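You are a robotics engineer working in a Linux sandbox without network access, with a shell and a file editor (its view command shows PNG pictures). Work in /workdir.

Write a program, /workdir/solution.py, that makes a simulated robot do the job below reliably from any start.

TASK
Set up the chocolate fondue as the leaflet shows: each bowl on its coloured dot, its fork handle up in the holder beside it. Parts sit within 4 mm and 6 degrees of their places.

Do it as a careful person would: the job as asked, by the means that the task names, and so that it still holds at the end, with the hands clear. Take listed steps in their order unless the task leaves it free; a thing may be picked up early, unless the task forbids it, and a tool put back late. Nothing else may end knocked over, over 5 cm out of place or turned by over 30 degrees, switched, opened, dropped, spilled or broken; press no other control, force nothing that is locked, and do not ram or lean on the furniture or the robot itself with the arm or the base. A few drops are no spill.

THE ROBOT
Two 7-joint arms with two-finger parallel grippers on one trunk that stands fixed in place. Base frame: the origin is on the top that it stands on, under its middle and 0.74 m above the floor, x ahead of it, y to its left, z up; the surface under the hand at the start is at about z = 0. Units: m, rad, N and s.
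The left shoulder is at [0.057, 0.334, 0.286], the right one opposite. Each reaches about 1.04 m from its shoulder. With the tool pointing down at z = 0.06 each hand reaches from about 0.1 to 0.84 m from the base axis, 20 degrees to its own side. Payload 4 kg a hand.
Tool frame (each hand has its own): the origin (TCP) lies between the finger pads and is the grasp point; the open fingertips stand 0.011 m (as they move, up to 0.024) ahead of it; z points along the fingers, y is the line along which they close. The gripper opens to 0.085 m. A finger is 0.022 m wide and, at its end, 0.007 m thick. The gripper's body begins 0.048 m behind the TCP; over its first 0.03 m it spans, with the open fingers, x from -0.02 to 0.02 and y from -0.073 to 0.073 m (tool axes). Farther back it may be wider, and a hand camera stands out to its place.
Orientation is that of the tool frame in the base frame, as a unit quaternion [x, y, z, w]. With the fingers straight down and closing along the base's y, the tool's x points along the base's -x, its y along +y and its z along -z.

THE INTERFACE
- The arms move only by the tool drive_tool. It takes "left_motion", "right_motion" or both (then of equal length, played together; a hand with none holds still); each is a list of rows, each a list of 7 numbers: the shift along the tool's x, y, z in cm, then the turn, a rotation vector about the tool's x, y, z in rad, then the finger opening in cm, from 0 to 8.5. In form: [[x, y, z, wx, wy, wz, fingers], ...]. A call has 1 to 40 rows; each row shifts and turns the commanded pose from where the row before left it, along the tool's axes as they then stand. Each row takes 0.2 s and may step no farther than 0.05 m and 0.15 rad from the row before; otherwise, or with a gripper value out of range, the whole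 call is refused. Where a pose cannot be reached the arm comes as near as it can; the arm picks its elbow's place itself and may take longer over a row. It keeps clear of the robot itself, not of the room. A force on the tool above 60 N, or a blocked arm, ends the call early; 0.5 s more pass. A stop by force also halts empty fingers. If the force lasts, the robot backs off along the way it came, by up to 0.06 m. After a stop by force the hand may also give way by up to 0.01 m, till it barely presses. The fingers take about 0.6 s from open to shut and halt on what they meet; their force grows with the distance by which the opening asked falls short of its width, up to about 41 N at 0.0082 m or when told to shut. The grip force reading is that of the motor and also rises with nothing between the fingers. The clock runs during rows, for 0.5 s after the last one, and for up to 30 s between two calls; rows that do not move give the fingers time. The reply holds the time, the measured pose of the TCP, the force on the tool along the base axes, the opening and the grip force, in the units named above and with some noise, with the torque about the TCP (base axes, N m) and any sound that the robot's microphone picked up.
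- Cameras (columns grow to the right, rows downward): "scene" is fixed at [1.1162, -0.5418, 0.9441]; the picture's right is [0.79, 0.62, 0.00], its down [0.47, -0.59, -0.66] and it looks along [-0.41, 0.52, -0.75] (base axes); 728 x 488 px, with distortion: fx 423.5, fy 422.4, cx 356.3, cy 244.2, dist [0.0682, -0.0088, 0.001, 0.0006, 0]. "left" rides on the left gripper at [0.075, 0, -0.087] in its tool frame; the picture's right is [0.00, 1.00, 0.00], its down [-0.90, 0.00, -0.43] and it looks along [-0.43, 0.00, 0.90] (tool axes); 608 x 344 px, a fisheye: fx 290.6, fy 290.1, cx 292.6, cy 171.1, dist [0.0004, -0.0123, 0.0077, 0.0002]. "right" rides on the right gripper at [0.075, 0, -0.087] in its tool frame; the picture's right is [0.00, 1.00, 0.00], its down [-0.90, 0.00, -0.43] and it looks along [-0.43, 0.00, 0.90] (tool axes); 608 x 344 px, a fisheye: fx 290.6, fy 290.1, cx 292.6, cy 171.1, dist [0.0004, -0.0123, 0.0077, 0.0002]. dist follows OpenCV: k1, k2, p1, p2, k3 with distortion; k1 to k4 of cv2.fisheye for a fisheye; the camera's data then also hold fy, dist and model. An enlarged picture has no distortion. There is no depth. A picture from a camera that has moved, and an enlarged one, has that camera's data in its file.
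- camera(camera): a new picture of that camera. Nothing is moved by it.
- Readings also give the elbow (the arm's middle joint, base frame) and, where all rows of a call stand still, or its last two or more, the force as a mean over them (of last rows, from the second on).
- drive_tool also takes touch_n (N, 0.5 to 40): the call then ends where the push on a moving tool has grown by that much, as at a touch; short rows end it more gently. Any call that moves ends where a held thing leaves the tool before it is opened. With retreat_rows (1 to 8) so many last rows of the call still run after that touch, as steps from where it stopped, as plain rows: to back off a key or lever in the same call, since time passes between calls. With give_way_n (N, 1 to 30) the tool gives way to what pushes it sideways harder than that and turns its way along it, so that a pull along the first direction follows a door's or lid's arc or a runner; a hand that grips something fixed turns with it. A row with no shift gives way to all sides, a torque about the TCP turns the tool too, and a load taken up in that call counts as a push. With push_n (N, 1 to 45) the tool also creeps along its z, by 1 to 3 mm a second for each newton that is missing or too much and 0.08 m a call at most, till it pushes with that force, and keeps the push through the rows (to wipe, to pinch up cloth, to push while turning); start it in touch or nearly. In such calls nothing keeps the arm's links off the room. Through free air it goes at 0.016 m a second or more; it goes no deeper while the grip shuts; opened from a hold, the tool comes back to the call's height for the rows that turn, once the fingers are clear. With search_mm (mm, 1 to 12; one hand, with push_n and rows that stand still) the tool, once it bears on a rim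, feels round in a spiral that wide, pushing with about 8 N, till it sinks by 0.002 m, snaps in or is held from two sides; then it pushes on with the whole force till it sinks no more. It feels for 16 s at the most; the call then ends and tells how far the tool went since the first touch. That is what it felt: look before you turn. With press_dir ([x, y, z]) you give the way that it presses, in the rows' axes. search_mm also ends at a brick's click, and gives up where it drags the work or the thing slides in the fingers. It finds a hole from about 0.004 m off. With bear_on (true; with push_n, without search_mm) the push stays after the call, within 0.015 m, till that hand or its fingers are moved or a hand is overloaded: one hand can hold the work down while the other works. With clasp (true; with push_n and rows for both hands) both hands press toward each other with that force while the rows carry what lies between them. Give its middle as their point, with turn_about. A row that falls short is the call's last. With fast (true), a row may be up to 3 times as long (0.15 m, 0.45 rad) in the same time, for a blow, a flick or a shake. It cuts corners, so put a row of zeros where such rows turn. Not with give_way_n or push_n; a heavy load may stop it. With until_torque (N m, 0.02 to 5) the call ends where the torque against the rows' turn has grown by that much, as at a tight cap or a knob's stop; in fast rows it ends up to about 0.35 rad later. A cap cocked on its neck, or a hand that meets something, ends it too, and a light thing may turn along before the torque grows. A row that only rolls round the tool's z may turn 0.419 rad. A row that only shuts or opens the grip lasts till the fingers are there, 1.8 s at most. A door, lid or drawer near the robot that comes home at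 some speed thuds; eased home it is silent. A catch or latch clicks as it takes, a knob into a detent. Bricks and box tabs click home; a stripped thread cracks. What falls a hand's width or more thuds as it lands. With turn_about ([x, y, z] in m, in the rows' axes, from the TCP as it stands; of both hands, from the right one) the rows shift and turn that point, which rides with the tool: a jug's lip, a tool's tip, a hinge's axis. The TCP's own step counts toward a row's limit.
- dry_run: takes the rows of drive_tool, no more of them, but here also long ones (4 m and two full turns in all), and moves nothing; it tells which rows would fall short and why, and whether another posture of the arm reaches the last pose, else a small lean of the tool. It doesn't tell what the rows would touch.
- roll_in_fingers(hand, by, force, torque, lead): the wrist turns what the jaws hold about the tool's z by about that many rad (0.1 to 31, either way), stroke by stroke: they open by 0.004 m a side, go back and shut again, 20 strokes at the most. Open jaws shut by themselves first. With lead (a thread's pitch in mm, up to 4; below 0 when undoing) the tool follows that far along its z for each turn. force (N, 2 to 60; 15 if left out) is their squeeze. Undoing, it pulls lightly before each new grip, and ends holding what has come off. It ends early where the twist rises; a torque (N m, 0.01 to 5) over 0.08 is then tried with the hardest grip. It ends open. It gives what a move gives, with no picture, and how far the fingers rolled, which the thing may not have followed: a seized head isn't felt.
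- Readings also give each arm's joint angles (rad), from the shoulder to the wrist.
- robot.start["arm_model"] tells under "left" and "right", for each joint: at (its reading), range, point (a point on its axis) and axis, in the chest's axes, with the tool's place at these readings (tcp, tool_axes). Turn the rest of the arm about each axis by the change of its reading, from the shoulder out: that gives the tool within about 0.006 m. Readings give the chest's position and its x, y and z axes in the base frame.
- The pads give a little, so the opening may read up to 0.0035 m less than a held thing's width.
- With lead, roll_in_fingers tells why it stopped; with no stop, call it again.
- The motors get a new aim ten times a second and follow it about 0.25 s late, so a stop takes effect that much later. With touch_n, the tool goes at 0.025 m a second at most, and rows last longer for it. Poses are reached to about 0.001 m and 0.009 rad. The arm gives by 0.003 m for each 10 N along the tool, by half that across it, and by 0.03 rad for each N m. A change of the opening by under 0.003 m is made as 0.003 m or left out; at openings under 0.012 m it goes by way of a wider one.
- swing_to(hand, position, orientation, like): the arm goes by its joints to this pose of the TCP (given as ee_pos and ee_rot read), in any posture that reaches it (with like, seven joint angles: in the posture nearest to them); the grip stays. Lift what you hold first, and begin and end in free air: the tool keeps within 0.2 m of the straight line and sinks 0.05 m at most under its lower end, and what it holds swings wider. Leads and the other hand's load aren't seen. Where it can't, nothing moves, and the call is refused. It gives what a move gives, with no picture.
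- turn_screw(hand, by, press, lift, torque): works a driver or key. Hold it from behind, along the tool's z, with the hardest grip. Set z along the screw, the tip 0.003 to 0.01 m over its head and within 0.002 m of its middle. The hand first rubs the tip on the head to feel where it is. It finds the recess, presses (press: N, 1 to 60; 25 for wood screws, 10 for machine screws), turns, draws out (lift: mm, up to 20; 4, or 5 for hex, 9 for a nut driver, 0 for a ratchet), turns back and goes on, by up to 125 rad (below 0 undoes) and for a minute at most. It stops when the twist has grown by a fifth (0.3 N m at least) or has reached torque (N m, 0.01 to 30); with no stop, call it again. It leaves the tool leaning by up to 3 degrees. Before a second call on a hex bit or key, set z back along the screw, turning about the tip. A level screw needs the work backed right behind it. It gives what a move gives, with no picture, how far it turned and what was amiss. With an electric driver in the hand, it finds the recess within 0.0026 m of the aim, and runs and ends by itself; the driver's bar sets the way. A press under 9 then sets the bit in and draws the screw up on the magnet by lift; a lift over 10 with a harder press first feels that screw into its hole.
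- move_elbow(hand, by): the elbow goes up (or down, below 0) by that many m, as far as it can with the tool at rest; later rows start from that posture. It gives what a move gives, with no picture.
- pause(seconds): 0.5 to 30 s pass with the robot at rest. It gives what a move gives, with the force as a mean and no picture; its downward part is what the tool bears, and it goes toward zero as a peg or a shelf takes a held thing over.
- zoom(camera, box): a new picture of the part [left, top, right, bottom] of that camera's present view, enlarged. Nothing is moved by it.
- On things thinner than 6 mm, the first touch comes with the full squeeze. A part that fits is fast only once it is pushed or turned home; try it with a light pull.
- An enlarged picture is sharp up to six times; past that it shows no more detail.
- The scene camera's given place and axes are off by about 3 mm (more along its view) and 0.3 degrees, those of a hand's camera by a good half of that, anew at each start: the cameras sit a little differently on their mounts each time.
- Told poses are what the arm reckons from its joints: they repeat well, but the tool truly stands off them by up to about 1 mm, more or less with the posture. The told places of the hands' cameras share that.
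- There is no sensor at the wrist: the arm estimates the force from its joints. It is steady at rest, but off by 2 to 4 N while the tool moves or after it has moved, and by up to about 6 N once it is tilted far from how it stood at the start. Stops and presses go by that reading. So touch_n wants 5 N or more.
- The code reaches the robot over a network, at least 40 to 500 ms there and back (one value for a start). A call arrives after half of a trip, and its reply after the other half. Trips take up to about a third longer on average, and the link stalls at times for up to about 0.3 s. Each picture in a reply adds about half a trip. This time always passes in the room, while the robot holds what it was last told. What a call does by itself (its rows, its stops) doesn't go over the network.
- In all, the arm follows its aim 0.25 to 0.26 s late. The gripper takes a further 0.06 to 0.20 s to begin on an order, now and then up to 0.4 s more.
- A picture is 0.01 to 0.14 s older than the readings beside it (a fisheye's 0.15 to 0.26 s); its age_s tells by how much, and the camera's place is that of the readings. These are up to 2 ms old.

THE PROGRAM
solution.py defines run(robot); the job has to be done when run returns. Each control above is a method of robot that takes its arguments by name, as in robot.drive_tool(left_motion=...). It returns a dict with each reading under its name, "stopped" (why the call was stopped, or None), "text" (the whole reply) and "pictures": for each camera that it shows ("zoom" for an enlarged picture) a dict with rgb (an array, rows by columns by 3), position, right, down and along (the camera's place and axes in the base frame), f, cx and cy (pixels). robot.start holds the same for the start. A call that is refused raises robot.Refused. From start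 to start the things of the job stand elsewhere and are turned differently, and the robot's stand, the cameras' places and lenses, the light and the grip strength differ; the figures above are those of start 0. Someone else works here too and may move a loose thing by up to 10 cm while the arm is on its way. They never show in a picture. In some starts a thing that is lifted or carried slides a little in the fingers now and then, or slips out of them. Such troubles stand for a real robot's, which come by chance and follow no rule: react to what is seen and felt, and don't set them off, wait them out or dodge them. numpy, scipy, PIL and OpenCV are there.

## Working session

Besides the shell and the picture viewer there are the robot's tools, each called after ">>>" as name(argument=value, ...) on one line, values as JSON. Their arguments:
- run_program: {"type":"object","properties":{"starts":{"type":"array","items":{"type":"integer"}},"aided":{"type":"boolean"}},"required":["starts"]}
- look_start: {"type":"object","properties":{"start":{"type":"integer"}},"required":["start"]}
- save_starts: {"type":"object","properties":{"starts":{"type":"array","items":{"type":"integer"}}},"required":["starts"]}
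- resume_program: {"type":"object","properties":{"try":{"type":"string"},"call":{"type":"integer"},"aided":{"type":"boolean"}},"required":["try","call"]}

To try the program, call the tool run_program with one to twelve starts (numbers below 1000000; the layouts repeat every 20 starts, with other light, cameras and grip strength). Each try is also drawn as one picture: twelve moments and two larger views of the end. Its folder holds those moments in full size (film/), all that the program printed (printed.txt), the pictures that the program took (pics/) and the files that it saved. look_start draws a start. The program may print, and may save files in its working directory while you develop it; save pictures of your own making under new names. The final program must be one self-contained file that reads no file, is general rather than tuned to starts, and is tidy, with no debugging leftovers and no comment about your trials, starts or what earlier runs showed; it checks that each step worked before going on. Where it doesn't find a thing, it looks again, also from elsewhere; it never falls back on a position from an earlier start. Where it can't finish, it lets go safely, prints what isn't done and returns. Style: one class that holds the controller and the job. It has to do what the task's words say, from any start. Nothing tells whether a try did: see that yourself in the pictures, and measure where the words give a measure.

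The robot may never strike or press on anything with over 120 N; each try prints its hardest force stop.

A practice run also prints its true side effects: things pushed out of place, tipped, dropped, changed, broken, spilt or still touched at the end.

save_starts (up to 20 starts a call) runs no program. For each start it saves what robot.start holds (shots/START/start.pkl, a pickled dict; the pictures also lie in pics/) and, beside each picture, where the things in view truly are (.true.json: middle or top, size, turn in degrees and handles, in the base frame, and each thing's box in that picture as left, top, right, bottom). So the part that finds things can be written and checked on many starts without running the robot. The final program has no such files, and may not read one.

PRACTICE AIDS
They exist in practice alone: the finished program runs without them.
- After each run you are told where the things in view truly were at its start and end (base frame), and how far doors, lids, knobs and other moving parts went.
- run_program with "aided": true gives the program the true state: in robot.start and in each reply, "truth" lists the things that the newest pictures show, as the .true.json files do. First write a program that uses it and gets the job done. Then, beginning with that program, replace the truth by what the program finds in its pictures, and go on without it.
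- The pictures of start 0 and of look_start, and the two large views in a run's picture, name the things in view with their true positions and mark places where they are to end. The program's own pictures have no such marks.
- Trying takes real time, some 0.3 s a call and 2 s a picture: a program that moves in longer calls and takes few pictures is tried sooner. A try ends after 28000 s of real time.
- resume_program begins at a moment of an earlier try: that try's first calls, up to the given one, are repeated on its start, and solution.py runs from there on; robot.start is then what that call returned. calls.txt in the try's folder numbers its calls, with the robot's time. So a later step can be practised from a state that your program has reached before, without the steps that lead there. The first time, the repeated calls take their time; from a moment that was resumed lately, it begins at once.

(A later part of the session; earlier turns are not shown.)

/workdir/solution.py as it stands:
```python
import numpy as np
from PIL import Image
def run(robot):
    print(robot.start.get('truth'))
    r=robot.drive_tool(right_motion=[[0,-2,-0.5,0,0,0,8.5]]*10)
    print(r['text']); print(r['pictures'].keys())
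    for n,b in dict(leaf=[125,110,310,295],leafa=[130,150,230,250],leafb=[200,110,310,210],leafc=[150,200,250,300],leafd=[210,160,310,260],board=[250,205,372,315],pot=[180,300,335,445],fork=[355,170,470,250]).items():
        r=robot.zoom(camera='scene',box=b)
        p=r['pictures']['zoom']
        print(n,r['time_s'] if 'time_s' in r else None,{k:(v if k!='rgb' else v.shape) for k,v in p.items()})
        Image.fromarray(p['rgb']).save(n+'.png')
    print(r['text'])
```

```bash
cd /workdir; ls -R runs/002_start0 | head -50; cat runs/002_start0/printed.txt | head -40 | cut -c1-400; cat runs/002_start0/calls.txt | cut -c1-200
```

```text
runs/002_start0:
board.png
calls.txt
film
film.png
fork.png
leaf.png
leafa.png
leafb.png
leafc.png
leafd.png
pics
pot.png
printed.txt
solution.py

runs/002_start0/film:
00_0s.png
01_0s.png
02_0s.png
03_5s.png
04_5s.png
05_5s.png
06_5s.png
07_5s.png
08_5s.png
09_6s.png
10_6s.png
11_6s.png

runs/002_start0/pics:
000_left.json
000_left.png
000_right.json
000_right.png
000_scene.json
000_scene.png
002_zoom.json
002_zoom.png
003_zoom.json
003_zoom.png
004_zoom.json
004_zoom.png
005_zoom.json
005_zoom.png
006_zoom.json
006_zoom.png
007_zoom.json
007_zoom.png
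008_zoom.json
[{'name': 'fondue board', 'centre': [0.55, -0.007, 0.032], 'size': [0.3, 0.19, 0.063], 'yaw': 94.0, 'tilt': 0, 'foot_top_z': [0.0, 0.063]}, {'name': 'black leg', 'centre': [0.75, -0.308, 0.049], 'size': [0.012, 0.012, 0.087], 'yaw': 92.0, 'tilt': 0, 'foot_top_z': [0.005, 0.092]}, {'name': 'black leg', 'centre': [0.749, -0.261, 0.049], 'size': [0.012, 0.012, 0.087], 'yaw': 92.0, 'tilt': 0, 'foot_to
time_s: 2.6
left_ee_pos: [0.4001, 0.6591, 0.2916]
left_ee_rot: [0.0, 1.0, 0.0, 0.0]
left_contact_force: [0.2, -0.3, -0.6]
left_torque: [0.1, 0.01, -0.04]
left_grip_width: 0.0853
left_grasp_force: 0.0
left_joint angles: [-0.59, 0.41, 0.281, 1.398, -0.113, 1.349, -2.269]
left_elbow: [0.1979, 0.4291, 0.6711]
right_ee_pos: [0.4068, -0.415, 0.399]
right_ee_rot: [-0.001, 1.0, 0.003, 0.001]
right_contact_force: [0.9, 0.8, 0.9]
right_torque: [-0.15, 0.2, -0.09]
right_grip_width: 0.0853
right_grasp_force: 0.0
right_joint angles: [-1.241, 0.435, -1.534, 1.428, 0.433, 1.682, 2.906]
right_elbow: [0.1051, -0.496, 0.67]
right joints allow a turn about the tool's z of: [6.283, -0.698]
chest position: [0.0, 0.0002, 0.2859]
chest axes: [[1.0, 0.0, 0.0], [0.0, 1.0, 0.0], [0.0, 0.0, 1.0]]
dict_keys([])
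leaf None {'position': array([ 1.1162, -0.5418,  0.9441]), 'right': array([0.7858, 0.6185, 0.    ]), 'down': array([ 0.4653, -0.5912, -0.6588]), 'along': array([-0.4075,  0.5177, -0.7523]), 'f': 1114.0, 'cx': 723.0, 'cy': 351.5, 'age_s': 0.077, 'rgb': (485, 728, 3)}
leafa None {'position': array([ 1.1162, -0.5418,  0.9441]), 'right': array([0.7858, 0.6185, 0.    ]), 'down': array([ 0.4653, -0.5912, -0.6588]), 'along': array([-0.4075,  0.5177, -0.7523]), 'f': 2065.7, 'cx': 1212.0, 'cy': 457.1, 'age_s': 0.098, 'rgb': (485, 728, 3)}
leafb None {'position': array([ 1.1162, -0.5418,  0.9441]), 'right': array([0.7858, 0.6185, 0.    ]), 'down': array([ 0.4653, -0.5912, -0.6588]), 'along': array([-0.4075,  0.5177, -0.7523]), 'f': 2062.4, 'cx': 853.3, 'cy': 651.0, 'age_s': 0.109, 'rgb': (485, 728, 3)}
leafc None {'position': array([ 1.1162, -0.5418,  0.9441]), 'right': array([0.7858, 0.6185, 0.    ]), 'down': array([ 0.4653, -0.5912, -0.6588]), 'along': array([-0.4075,  0.5177, -0.7523]), 'f': 2059.2, 'cx': 1115.4, 'cy': 214.6, 'age_s': 0.053, 'rgb': (485, 728, 3)}
leafd None {'position': array([ 1.1162, -0.5418,  0.9441]), 'right': array([0.7858, 0.6185, 0.    ]), 'down': array([ 0.4653, -0.5912, -0.6588]), 'along': array([-0.4075,  0.5177, -0.7523]), 'f': 2054.3, 'cx': 828.1, 'cy': 408.4, 'age_s': 0.074, 'rgb': (485, 728, 3)}
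board None {'position': array([ 1.1162, -0.5418,  0.9441]), 'right': array([0.7858, 0.6185, 0.    ]), 'down': array([ 0.4653, -0.5912, -0.6588]), 'along': array([-0.4075,  0.5177, -0.7523]), 'f': 1868.1, 'cx': 562.9, 'cy': 173.1, 'age_s': 0.115, 'rgb': (485, 728, 3)}
pot None {'position': array([ 1.1162, -0.5418,  0.9441]), 'right': array([0.7858, 0.6185, 0.    ]), 'down': array([ 0.4653, -0.5912, -0.6588]), 'along': array([-0.4075,  0.5177, -0.7523]), 'f': 1437.8, 'cx': 695.4, 'cy': -187.4, 'age_s': 0.053, 'rgb': (485, 728, 3)}
fork None {'position': array([ 1.1162, -0.5418,  0.9441]), 'right': array([0.7858, 0.6185, 0.    ]), 'down': array([ 0.4653, -0.5912, -0.6588]), 'along': array([-0.4075,  0.5177, -0.7523]), 'f': 2568.4, 'cx': 24.7, 'cy': 450.2, 'age_s': 0.094, 'rgb': (485, 728, 3)}
6.06 times; it has an f, cx and cy of its own
1 2.6 s drive_tool
2 2.8 s zoom
3 3.2 s zoom
4 3.6 s zoom
5 4.0 s zoom
6 4.4 s zoom
7 4.9 s zoom
8 5.3 s zoom
9 5.8 s zoom
```

View /workdir/runs/002_start0/leaf.png

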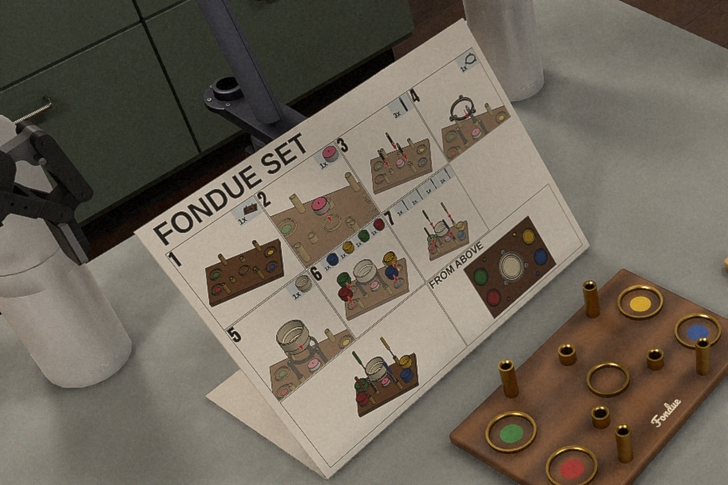

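View /workdir/runs/002_start0/leafb.png

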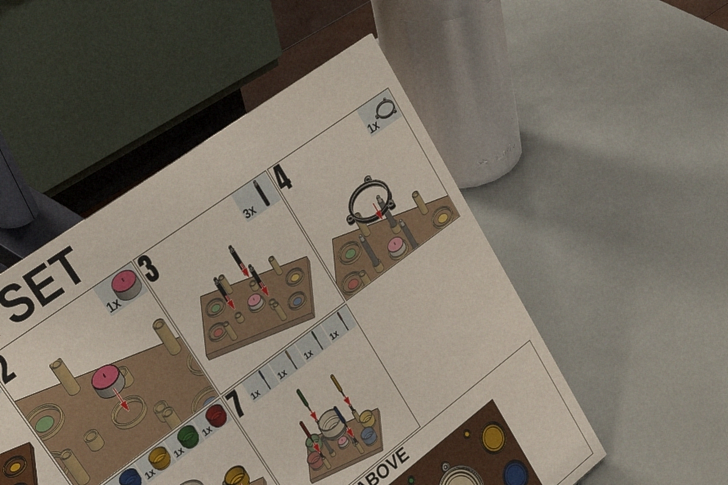

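View /workdir/runs/002_start0/leafc.png

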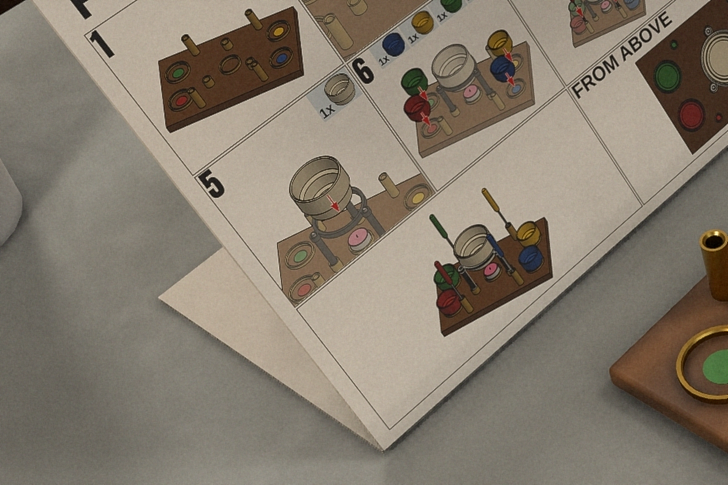

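View /workdir/runs/002_start0/board.png

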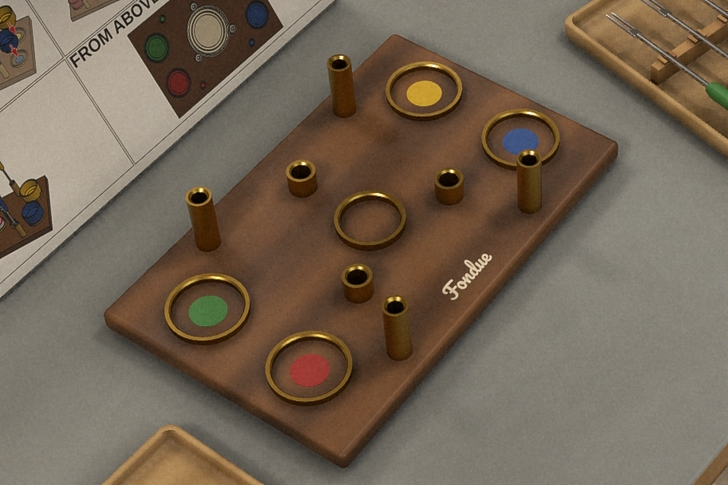

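View /workdir/runs/002_start0/pot.png

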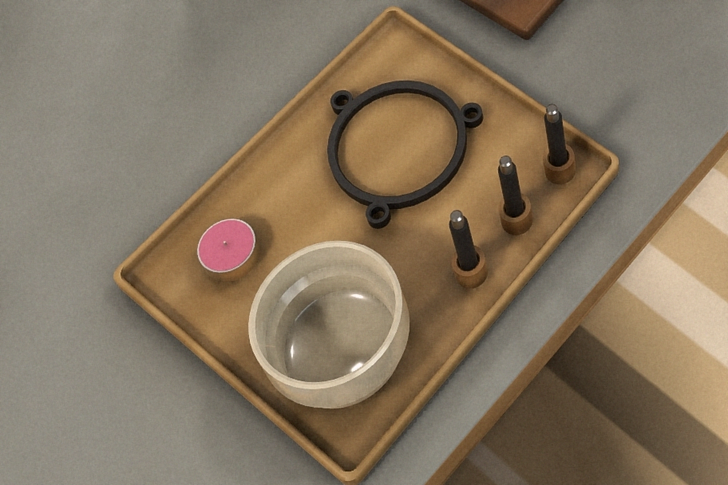

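View /workdir/runs/002_start0/fork.png

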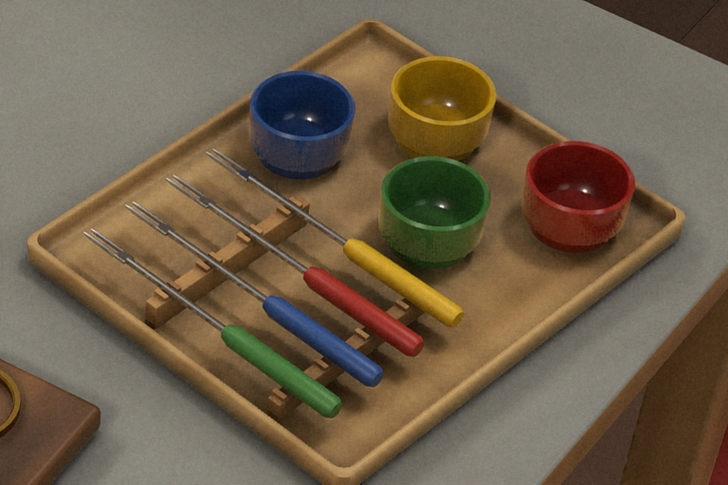

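View /workdir/runs/002_start0/film.png

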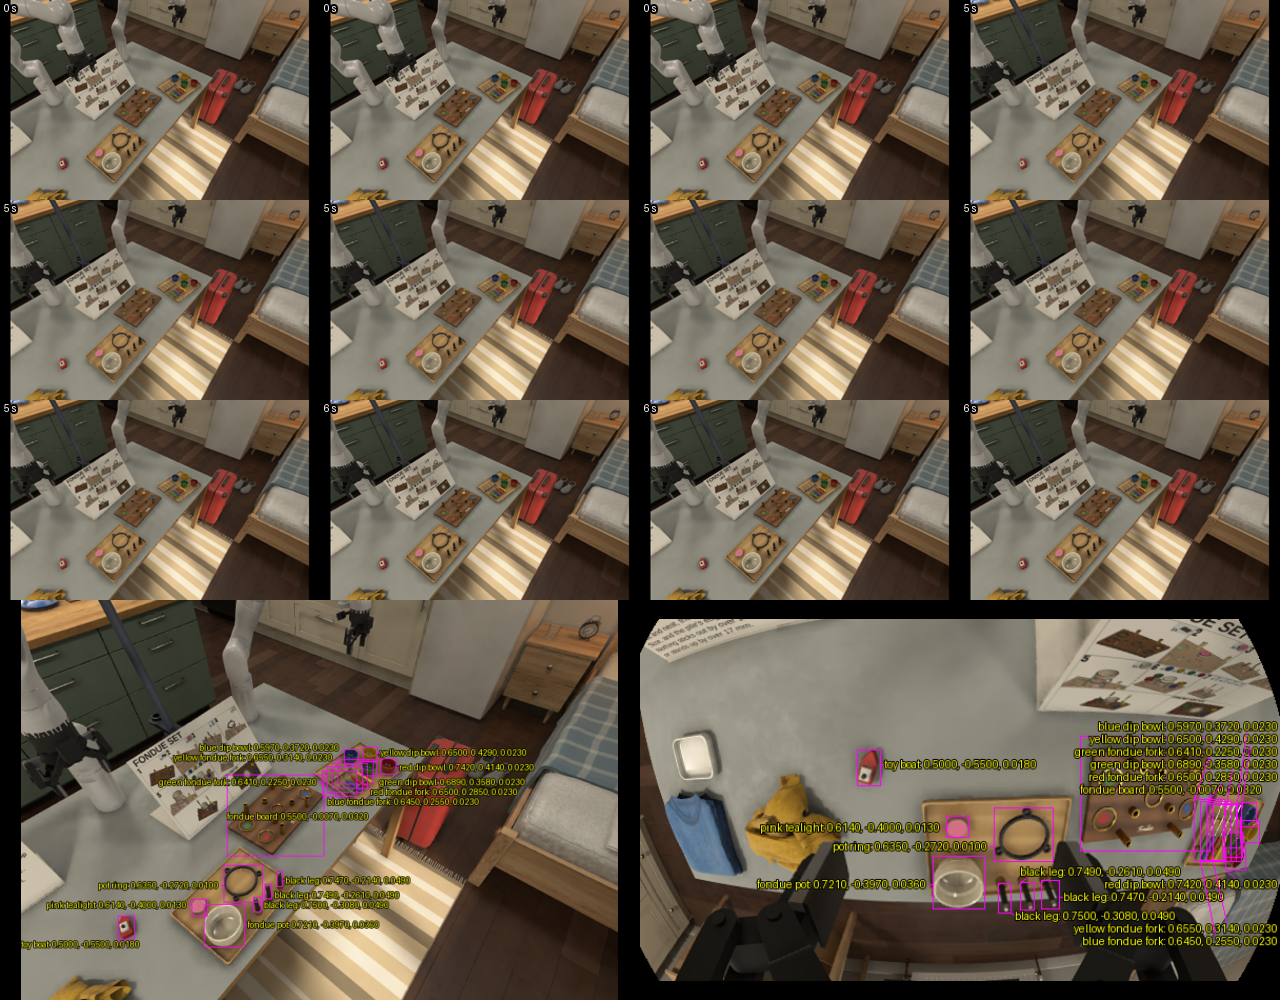

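View /workdir/scratch/scenes1.png

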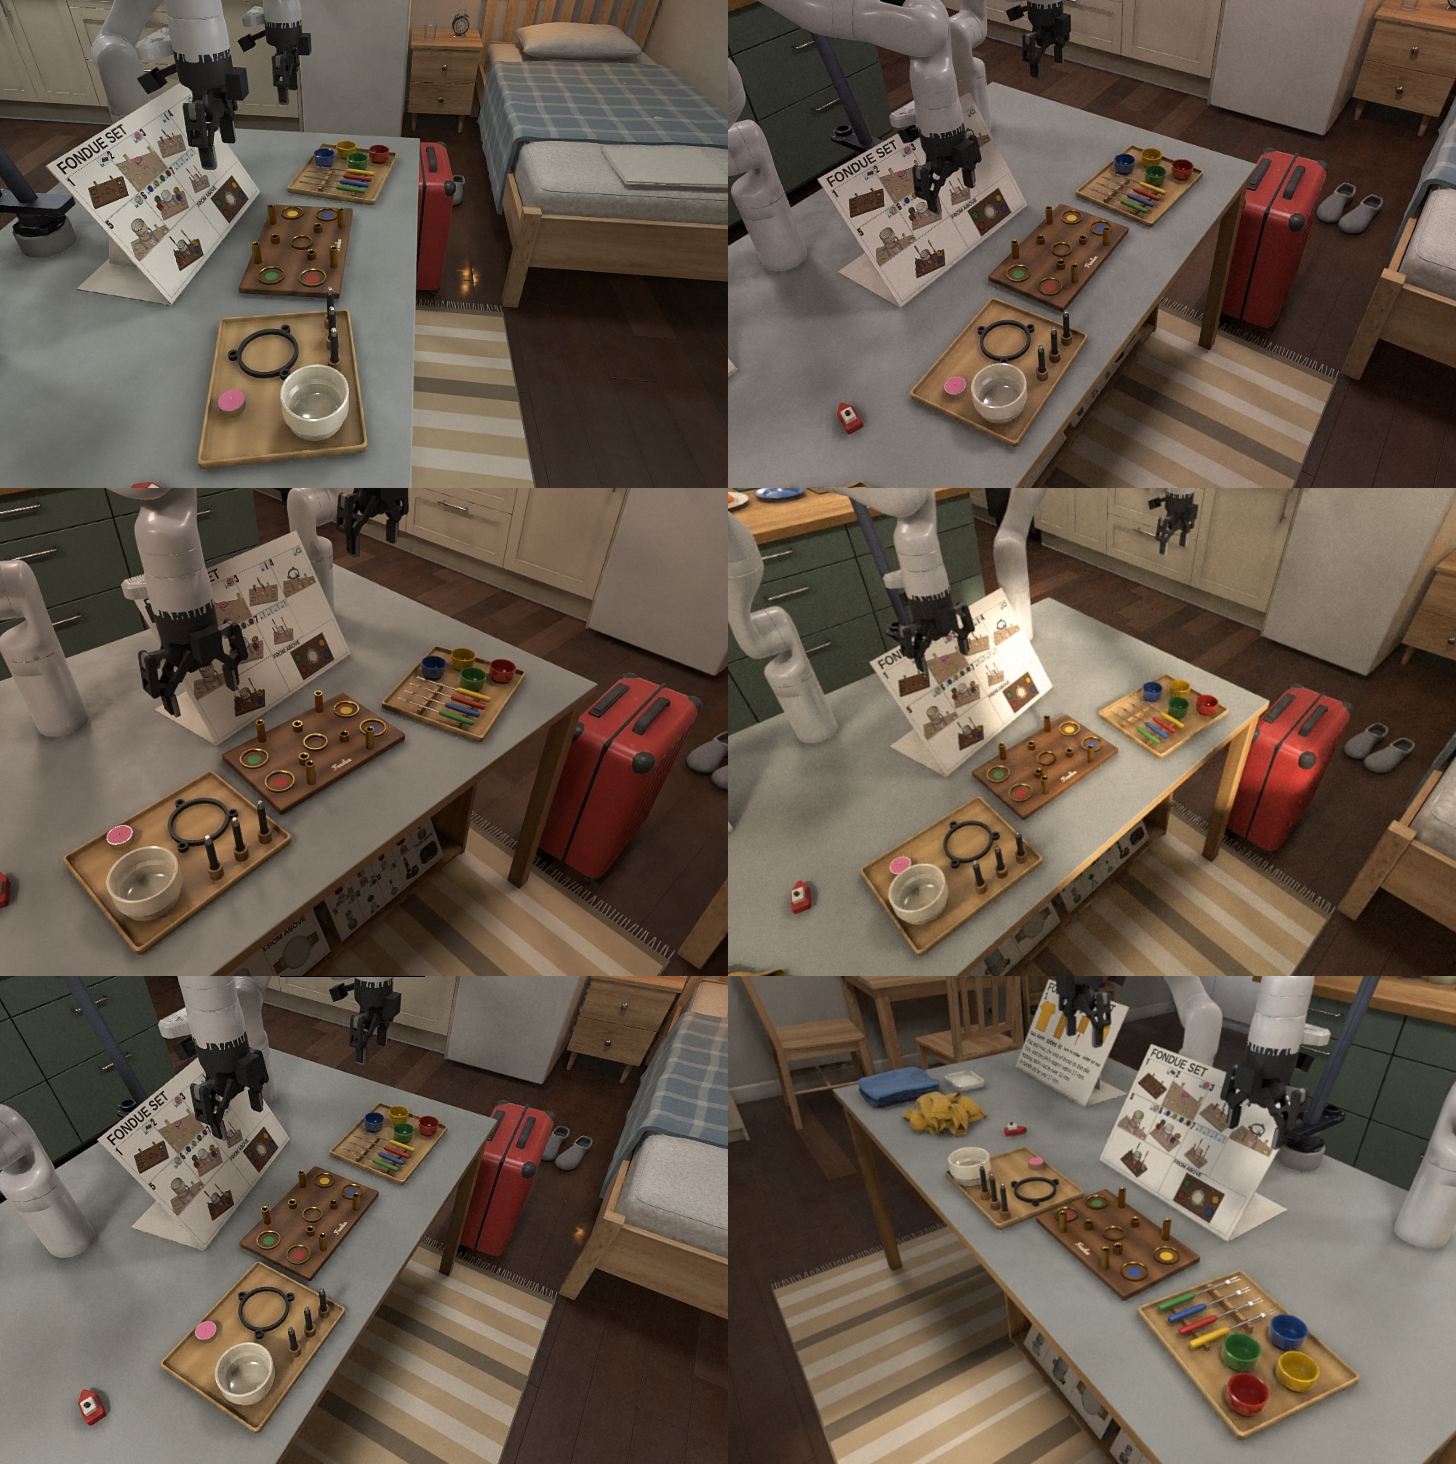

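View /workdir/scratch/scenes2.png

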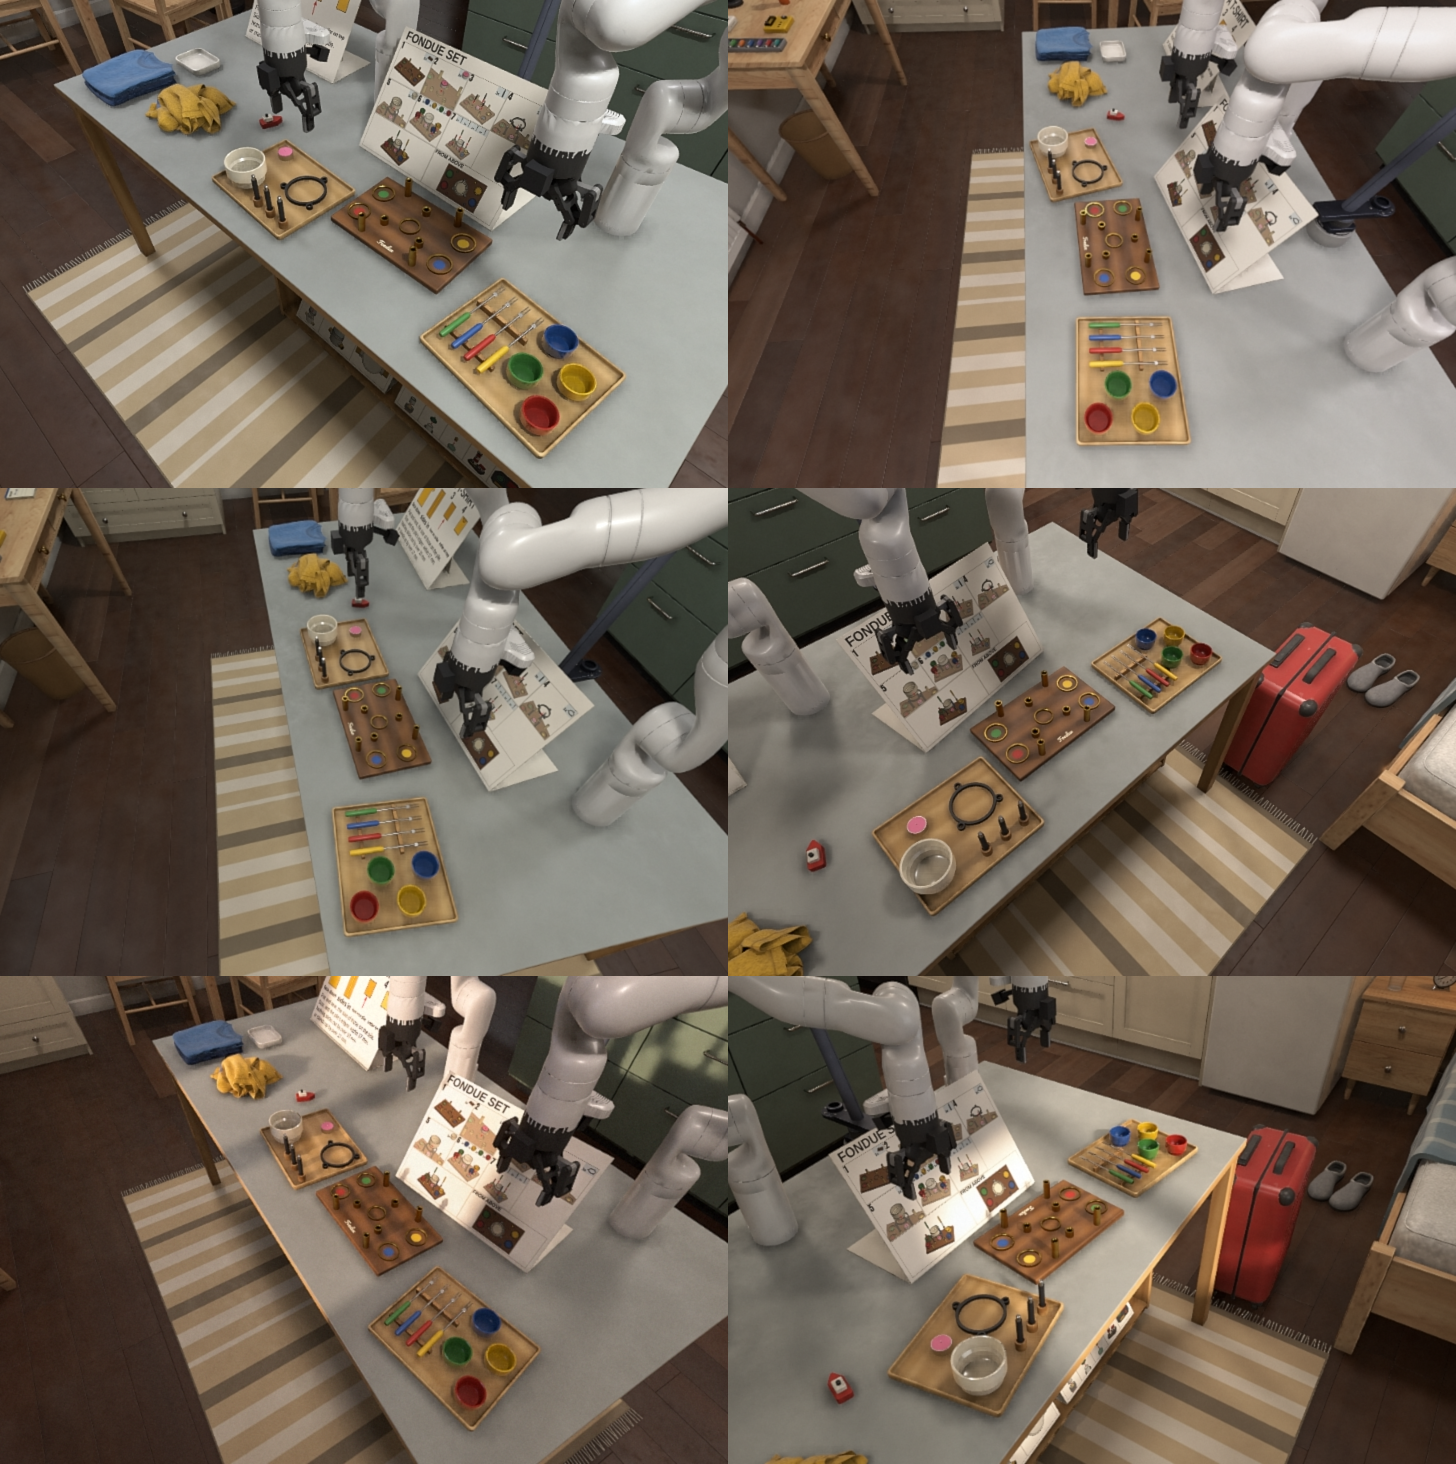

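```bash
cd /workdir; cat > scratch/base.py <<'E'
import numpy as np, cv2, pickle
from PIL import Image
from scipy.spatial.transform import Rotation as Rot, Slerp
DOWN=np.array([[-1.,0,0],[0,1,0],[0,0,-1]])
def rz(a): return Rot.from_rotvec([0,0,a]).as_matrix()
def ry(a): return Rot.from_rotvec([0,a,0]).as_matrix()
def rx(a): return Rot.from_rotvec([a,0,0]).as_matrix()
def project(p,X):
    X=np.asarray(X,float); d=X-p['position']
    x=d@p['right']; y=d@p['down']; z=d@p['along']
    m=p.get('model'); k=p.get('dist')
    if m=='fisheye':
        r=np.hypot(x,y)+1e-12; t=np.arctan2(r,z); t2=t*t
        s=t*(1+t2*(k[0]+t2*(k[1]+t2*(k[2]+t2*k[3]))))/r; u=x*s; v=y*s
    else:
        u=x/z; v=y/z
        if m=='radial':
            r2=u*u+v*v; s=1+r2*(k[0]+r2*(k[1]+r2*k[4]))
            u,v=u*s+2*k[2]*u*v+k[3]*(r2+2*u*u), v*s+k[2]*(r2+2*v*v)+2*k[3]*u*v
    return np.stack([p['cx']+p['f']*u,p['cy']+p.get('fy',p['f'])*v],-1)
class B:
    def __init__(s,robot):
        s.r=robot; s.st=dict(robot.start); s.g={'left':8.5,'right':8.5}; s.shots=[]
    def upd(s,r):
        s.st.update({k:v for k,v in r.items() if k not in('pictures',)}); return r
    def pose(s,h): return np.array(s.st[h+'_ee_pos']),Rot.from_quat(s.st[h+'_ee_rot']).as_matrix()
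    def rows(s,h,p,R,step=0.04,turn=0.14):
        p0,R0=s.pose(h); w=Rot.from_matrix(R0.T@R).as_rotvec()
        n=max(1,int(np.ceil(max(np.linalg.norm(p-p0)/step,np.linalg.norm(w)/turn))))
        out=[]
        for i in range(n):
            Ri=R0@Rot.from_rotvec(w*i/n).as_matrix()
            out.append([*(Ri.T@(p-p0)/n*100),*(w/n),s.g[h]])
        return [[float(x) for x in r] for r in out]
    def move(s,h,p,R=None,step=0.04,**kw):
        if R is None: R=s.pose(h)[1]
        rows=s.rows(h,np.array(p,float),R,step)
        for i in range(0,len(rows),40):
            r=s.upd(s.r.drive_tool(**{h+'_motion':rows[i:i+40]},**kw))
            if r['stopped']: print('STOP',r['stopped']); break
        q,Q=s.pose(h)
        print(h,'t',r['time_s'],'err',np.round((q-p)*1000,1),np.round(Rot.from_matrix(Q@R.T).as_rotvec(),4),'F',r[h+'_contact_force'],'w',r[h+'_grip_width'],r[h+'_joint angles'])
        return r
    def grip(s,h,w):
        s.g[h]=w; r=s.upd(s.r.drive_tool(**{h+'_motion':[[0,0,0,0,0,0,w]]})); print('grip',w,r[h+'_grip_width'],r[h+'_grasp_force'],r[h+'_contact_force']); return r
    def cam(s,h):
        p,R=s.pose(h); c=dict(s.r.start['pictures'][h]); a=np.radians(25.55)
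        c.update(position=p+R@[0.075,0,-0.087],right=R[:,1],down=R@[-np.cos(a),0,-np.sin(a)],along=R@[-np.sin(a),0,np.cos(a)]); return c
    def shot(s,h,name,X=None,half=None):
        if X is None: r=s.r.camera(camera=h); p=r['pictures'][h]
        else:
            c=s.r.start['pictures']['scene'] if h=='scene' else s.cam(h)
            u,v=project(c,X); H,W=c['rgb'].shape[:2]
            w=c['f']*half/np.linalg.norm(np.array(X)-c['position']); hh=w*H/W
            r=s.r.zoom(camera=h,box=[int(max(0,u-w)),int(max(0,v-hh)),int(min(W,u+w)),int(min(H,v+hh))]); p=r['pictures']['zoom']
        p=dict(p); p['name']=name; p['cam']=h; p['truth']=r.get('truth')
        if h!='scene': p['tool']=s.pose(h); p['q']=s.st[h+'_joint angles']
        s.shots.append(p); Image.fromarray(p['rgb']).save(name+'.png'); pickle.dump(s.shots,open('shots.pkl','wb')); return p
    def lookat(s,h,X,dist,yaw=0.,pitch=0.):
        R=rz(yaw)@ry(pitch)@DOWN; a=np.radians(25.55)
        along=R@[-np.sin(a),0,np.cos(a)]
        return s.move(h,np.array(X)-along*dist-R@[0.075,0,-0.087],R)
E
cat scratch/base.py > solution.py; cat >> solution.py <<'E'
def run(robot):
    b=B(robot); T={t['name']:np.array(t['centre']) for t in robot.start['truth']}
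    bd=T['fondue board'].copy(); bd[2]=0.02
    b.move('right',[0.5,-0.2,0.33])
    for i,(yaw,pitch,d) in enumerate([(0,0,0.32),(0,0.4,0.32),(-1.4,0.3,0.32),(1.4,0.0,0.32),(0,0.3,0.24)]):
        b.lookat('right',bd,d,yaw,pitch)
        if i==0: b.shot('right','full0')
        b.shot('right',f'b{i}',bd,0.17)
        b.shot('right',f'bz{i}',bd,0.075)
    b.lookat('right',[0.75,-0.26,0.06],0.25,0,0); b.shot('right','legs0',[0.75,-0.26,0.06],0.08)
    b.lookat('right',T['pot ring'],0.25,0,0.2); b.shot('right','ring0',T['pot ring'],0.11)
    b.lookat('right',T['pink tealight'],0.25,0,0.2); b.shot('right','tea0',T['pink tealight'],0.05)
    b.lookat('right',T['fondue pot'],0.25,0,0); b.shot('right','pot0',T['fondue pot'],0.11)
    b.lookat('right',T['fondue pot'],0.3,0,-0.7); b.shot('right','pot1',T['fondue pot'],0.09)
    b.lookat('right',[0.75,-0.26,0.05],0.3,0,-0.7); b.shot('right','legs1',[0.75,-0.26,0.05],0.09)
    f=T['red fondue fork']
    b.lookat('left',f,0.25,0,0.3); b.shot('left','fork0',f,0.16); b.shot('left','fork1',f-[0.065,0.01,0],0.04)
    b.lookat('left',f,0.25,-1.5,0.2); b.shot('left','fork2',f,0.12)
    f=T['red dip bowl']
    b.lookat('left',f,0.3,0,-0.7); b.shot('left','bowl0',f,0.06)
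    print(b.r.zoom(camera='left',box=[20,20,140,100]))
E
```

```text
(no output)
```

>>> run_program(starts=[0], aided=true)

```text
start 0: the program ran to its end; ended at 48 s after 37 calls; force stops 0; side effects: none; picture: runs/003_start0/film.png
truly, at the start (base frame, m): fondue board middle [0.55, -0.007, 0.032], turned 94.0 degrees; black leg middle [0.75, -0.308, 0.049], turned 92.0 degrees; black leg middle [0.749, -0.261, 0.049], turned 92.0 degrees; black leg middle [0.747, -0.214, 0.049], turned 92.0 degrees; pink tealight middle [0.614, -0.4, 0.013], turned 92.0 degrees; pot ring middle [0.635, -0.272, 0.01], turned 92.0 degrees; fondue pot middle [0.721, -0.397, 0.036], turned 92.0 degrees; red dip bowl middle [0.742, 0.414, 0.023], turned 81.0 degrees; red fondue fork middle [0.65, 0.285, 0.023], turned 82.0 degrees; green dip bowl middle [0.689, 0.358, 0.023], turned 81.0 degrees; green fondue fork middle [0.641, 0.225, 0.023], turned 82.0 degrees; yellow dip bowl middle [0.65, 0.429, 0.023], turned 81.0 degrees; yellow fondue fork middle [0.655, 0.314, 0.023], turned 82.0 degrees; blue dip bowl middle [0.597, 0.372, 0.023], turned 81.0 degrees; blue fondue fork middle [0.645, 0.255, 0.023], turned 82.0 degrees; fondue set leaflet middle [0.297, -0.069, 0.133], turned 93.0 degrees
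truly, at the end (base frame, m): fondue board middle [0.55, -0.007, 0.032], turned 94.0 degrees; black leg middle [0.75, -0.308, 0.049], turned 92.0 degrees; black leg middle [0.749, -0.261, 0.049], turned 92.0 degrees; black leg middle [0.747, -0.214, 0.049], turned 92.0 degrees; pink tealight middle [0.614, -0.4, 0.013], turned 92.0 degrees; pot ring middle [0.635, -0.272, 0.01], turned 92.0 degrees; fondue pot middle [0.721, -0.397, 0.036], turned 92.0 degrees; red dip bowl middle [0.742, 0.414, 0.023], turned 81.0 degrees; red fondue fork middle [0.65, 0.285, 0.023], turned 82.0 degrees; green dip bowl middle [0.689, 0.358, 0.023], turned 81.0 degrees; green fondue fork middle [0.641, 0.225, 0.023], turned 82.0 degrees; yellow dip bowl middle [0.65, 0.429, 0.023], turned 81.0 degrees; yellow fondue fork middle [0.655, 0.314, 0.023], turned 82.0 degrees; blue dip bowl middle [0.597, 0.372, 0.023], turned 81.0 degrees; blue fondue fork middle [0.645, 0.255, 0.023], turned 82.0 degrees; fork tray middle [0.66, 0.334, 0.012], turned 81.0 degrees
'foot_top_z': [0.005, 0.04]}, {'name': 'red fondue fork', 'centre': [0.65, 0.285, 0.023], 'size': [0.012, 0.012, 0.171], 'yaw': 82.0, 'tilt': 90, 'foot_top_z': [0.015, 0.03]}, {'name': 'green dip bowl', 'centre': [0.689, 0.358, 0.023], 'size': [0.056, 0.056, 0.035], 'yaw': 81.0, 'tilt': 0, 'foot_top_z': [0.005, 0.04]}, {'name': 'green fondue fork', 'centre': [0.641, 0.225, 0.023], 'size': [0.012, 0.012, 0.171], 'yaw': 82.0, 'tilt': 90, 'foot_top_z': [0.015, 0.03]}, {'name': 'yellow dip bowl', 'centre': [0.65, 0.429, 0.023], 'size': [0.056, 0.056, 0.035], 'yaw': 81.0, 'tilt': 0, 'foot_top_z': [0.005, 0.04]}, {'name': 'yellow fondue fork', 'centre': [0.655, 0.314, 0.023], 'size': [0.012, 0.012, 0.171], 'yaw': 82.0, 'tilt': 90, 'foot_top_z':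 [0.015, 0.03]}, {'name': 'blue dip bowl', 'centre': [0.597, 0.372, 0.023], 'size': [0.056, 0.056, 0.035], 'yaw': 81.0, 'tilt': 0, 'foot_top_z': [0.005, 0.04]}, {'name': 'blue fondue fork', 'centre': [0.645, 0.255, 0.023], 'size': [0.012, 0.012, 0.171], 'yaw': 82.0, 'tilt': 90, 'foot_top_z': [0.015, 0.03]}, {'name': 'fork tray', 'centre': [0.66, 0.334, 0.012], 'size': [0.27, 0.225, 0.024], 'yaw': 81.0, 'tilt': 0, 'foot_top_z': [0.0, 0.024]}], 'pictures': {'zoom': {'position': array([0.4685, 0.4146, 0.1462]), 'right': array([-3.0e-04,  1.0e+00,  2.9e-03]), 'down': array([ 0.4134, -0.0025,  0.9105]), 'along': array([ 0.9105,  0.0015, -0.4134]), 'f': 590.1, 'cx': 958.2, 'cy': 651.7, 'age_s': 0.214, 'rgb': array([[[150, 143, 133],
        [141, 136, 125],
        [143, 140, 127],
        ...,
        [126, 125, 115],
        [125, 121, 111],
        [130, 122, 117]],

       [[141, 139, 125],
        [136, 131, 119],
        [140, 134, 122],
        ...,
        [129, 128, 114],
        [127, 124, 113],
        [126, 121, 113]],

       [[135, 133, 120],
        [138, 132, 120],
        [136, 132, 120],
        ...,
        [129, 127, 115],
        [131, 129, 115],
        [127, 124, 111]],

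       ...,

       [[142, 139, 126],
        [144, 140, 129],
        [146, 142, 133],
        ...,
        [ 86,  63,  43],
        [ 88,  63,  42],
        [ 88,  64,  43]],

       [[144, 137, 126],
        [143, 138, 127],
        [145, 142, 131],
        ...,
        [ 90,  67,  48],
        [ 96,  71,  50],
        [ 96,  68,  46]],

       [[140, 134, 121],
        [145, 139, 129],
        [146, 143, 132],
        ...,
        [ 79,  57,  37],
        [ 98,  73,  53],
        [ 97,  71,  48]]], shape=(608, 608, 3), dtype=uint8)}}}
```

```bash
cd /workdir; head -17 runs/003_start0/printed.txt | cut -c1-220; python3 - <<'E'
import pickle
from PIL import Image
S=pickle.load(open('runs/003_start0/shots.pkl','rb'))
for p in S: print(p['name'],p['rgb'].shape,p['f'],p['cx'],p['cy'])
def sheet(names,out,cols=2):
    ims=[Image.fromarray(p['rgb']) for n in names for p in S if p['name']==n]
    w=max(i.width for i in ims);h=max(i.height for i in ims)
    W=Image.new('RGB',(w*cols,h*((len(ims)+cols-1)//cols)))
    for i,m in enumerate(ims): W.paste(m,(w*(i%cols),h*(i//cols)))
    W.save(out)
sheet(['b0','bz0','b1','bz1','b2','b4'],'scratch/a.png')
sheet(['legs0','ring0','tea0','pot0','pot1','legs1'],'scratch/b.png')
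sheet(['fork0','fork1','fork2','bowl0'],'scratch/c.png')
E
```

```text
right t 1.4 err [-0.4 -0.1 -0.9] [-0.     0.002  0.   ] F [-1.2, 0.2, -0.2] w 0.0853 [-0.335, 0.571, -1.11, 1.319, 0.503, 1.548, 2.428]
right t 4.0 err [ 0.3 -0.5  1.6] [0.002 0.    0.004] F [-0.7, 0.3, 1.1] w 0.0853 [0.182, 0.784, -0.948, 1.272, 0.621, 1.382, 2.053]
right t 7.3 err [-8.9 -0.2 -1.4] [-0.0032 -0.048  -0.0055] F [-0.1, -0.7, 0.3] w 0.0853 [0.403, 1.168, -0.761, 0.283, 0.482, 2.047, 2.461]
right t 11.1 err [-0.3 -0.5  0.9] [ 0.0005 -0.0011 -0.0021] F [-0.7, 2.0, 0.4] w 0.0853 [0.113, 0.74, -0.642, 1.201, 0.155, 1.183, 1.098]
right t 18.0 err [-0.5  4.5 -0.9] [-0.0022  0.0243 -0.1802] F [0.2, 1.9, 1.3] w 0.0853 [0.031, 1.353, -1.995, 1.194, 1.485, 2.047, 3.061]
right t 21.4 err [ 0.1  0.2 -0.4] [ 0.0017  0.0033 -0.0023] F [-1.1, 1.1, 0.4] w 0.0853 [0.232, 1.297, -1.393, 0.649, 1.021, 1.873, 2.215]
right t 24.8 err [-0.1 -0.1  0.4] [0.004 0.002 0.002] F [-1.6, -0.2, 1.3] w 0.0853 [-0.157, 1.204, -1.382, 0.62, 1.199, 1.763, 2.679]
right t 26.7 err [0.  0.6 0.1] [-0.0022 -0.0096 -0.0018] F [1.1, 0.8, 1.8] w 0.0853 [-0.295, 1.248, -1.424, 0.93, 1.114, 1.805, 2.498]
right t 28.7 err [-0.9 -0.7 -0.6] [0.     0.0023 0.    ] F [0.6, 1.5, 0.7] w 0.0853 [-0.545, 1.237, -1.445, 1.021, 1.127, 1.822, 2.658]
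right t 30.6 err [1.2 0.3 0. ] [0.002 0.006 0.   ] F [-1.3, 1.7, 0.2] w 0.0853 [-0.473, 1.222, -1.45, 0.862, 1.223, 1.712, 2.749]
right t 33.2 err [-0.5  0.1  0.1] [ 0.0005 -0.0004  0.0044] F [1.1, 1.0, 1.2] w 0.0853 [-1.075, 1.107, -1.485, 2.251, 1.995, 1.0, 1.7]
right t 35.4 err [ 0.6 -0.4 -0.3] [-0.0061 -0.0023 -0.0065] F [-0.1, -0.3, 0.9] w 0.0853 [-0.621, 1.056, -1.449, 2.147, 1.936, 1.208, 1.438]
left t 39.1 err [-0.1 -0.8 -0.3] [ 0.004   0.001  -0.0006] F [-1.3, -0.9, 2.2] w 0.0853 [0.185, 1.133, 0.567, 0.497, -0.482, 1.88, -3.063]
left t 43.1 err [-0.3 -0.1  0.6] [-0.0072  0.0014 -0.0024] F [-0.5, -0.6, 0.3] w 0.0853 [0.347, 0.829, 0.394, 1.108, -0.099, 1.274, -1.677]
left t 47.4 err [-0.8 -0.2  0.5] [ 0.0019 -0.0004  0.0007] F [1.8, -0.9, -1.2] w 0.0853 [-0.888, 0.726, -0.908, 2.194, -0.878, -0.449, -1.855]
{'stopped': None, 'text': '2.03 times; it has an f, cx and cy of its own', '2.03 times; it has an f, cx and cy of its own': '', 'truth': [{'name': 'fondue board', 'centre': [0.55, -0.007, 0.032], 'size': [0.3, 0.19, 0.06
        [141, 136, 125],
full0 (344, 608, 3) 290.6 292.6 171.1
b0 (608, 608, 3) 499.6 305.3 306.2
bz0 (608, 608, 3) 1266.0 306.7 311.2
b1 (608, 608, 3) 493.2 304.0 306.2
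bz1 (608, 608, 3) 1256.6 304.4 311.2
b2 (608, 608, 3) 499.6 305.3 306.2
bz2 (608, 608, 3) 1267.2 306.4 306.7
b3 (608, 608, 3) 492.3 294.4 310.3
bz3 (608, 608, 3) 1256.6 285.7 317.7
b4 (608, 608, 3) 326.5 306.2 303.2
bz4 (608, 608, 3) 933.9 307.8 302.4
legs0 (608, 608, 3) 911.2 307.7 305.9
ring0 (608, 608, 3) 628.9 305.5 309.1
tea0 (608, 608, 3) 1496.2 301.8 299.1
pot0 (608, 608, 3) 629.1 308.2 305.4
pot1 (608, 608, 3) 974.4 309.8 306.0
legs1 (608, 608, 3) 968.1 296.9 306.0
fork0 (608, 608, 3) 383.4 304.0 304.0
fork1 (608, 608, 3) 1799.3 384.1 793.0
fork2 (608, 608, 3) 566.1 304.1 308.7
bowl0 (608, 608, 3) 1496.2 307.2 306.8
```

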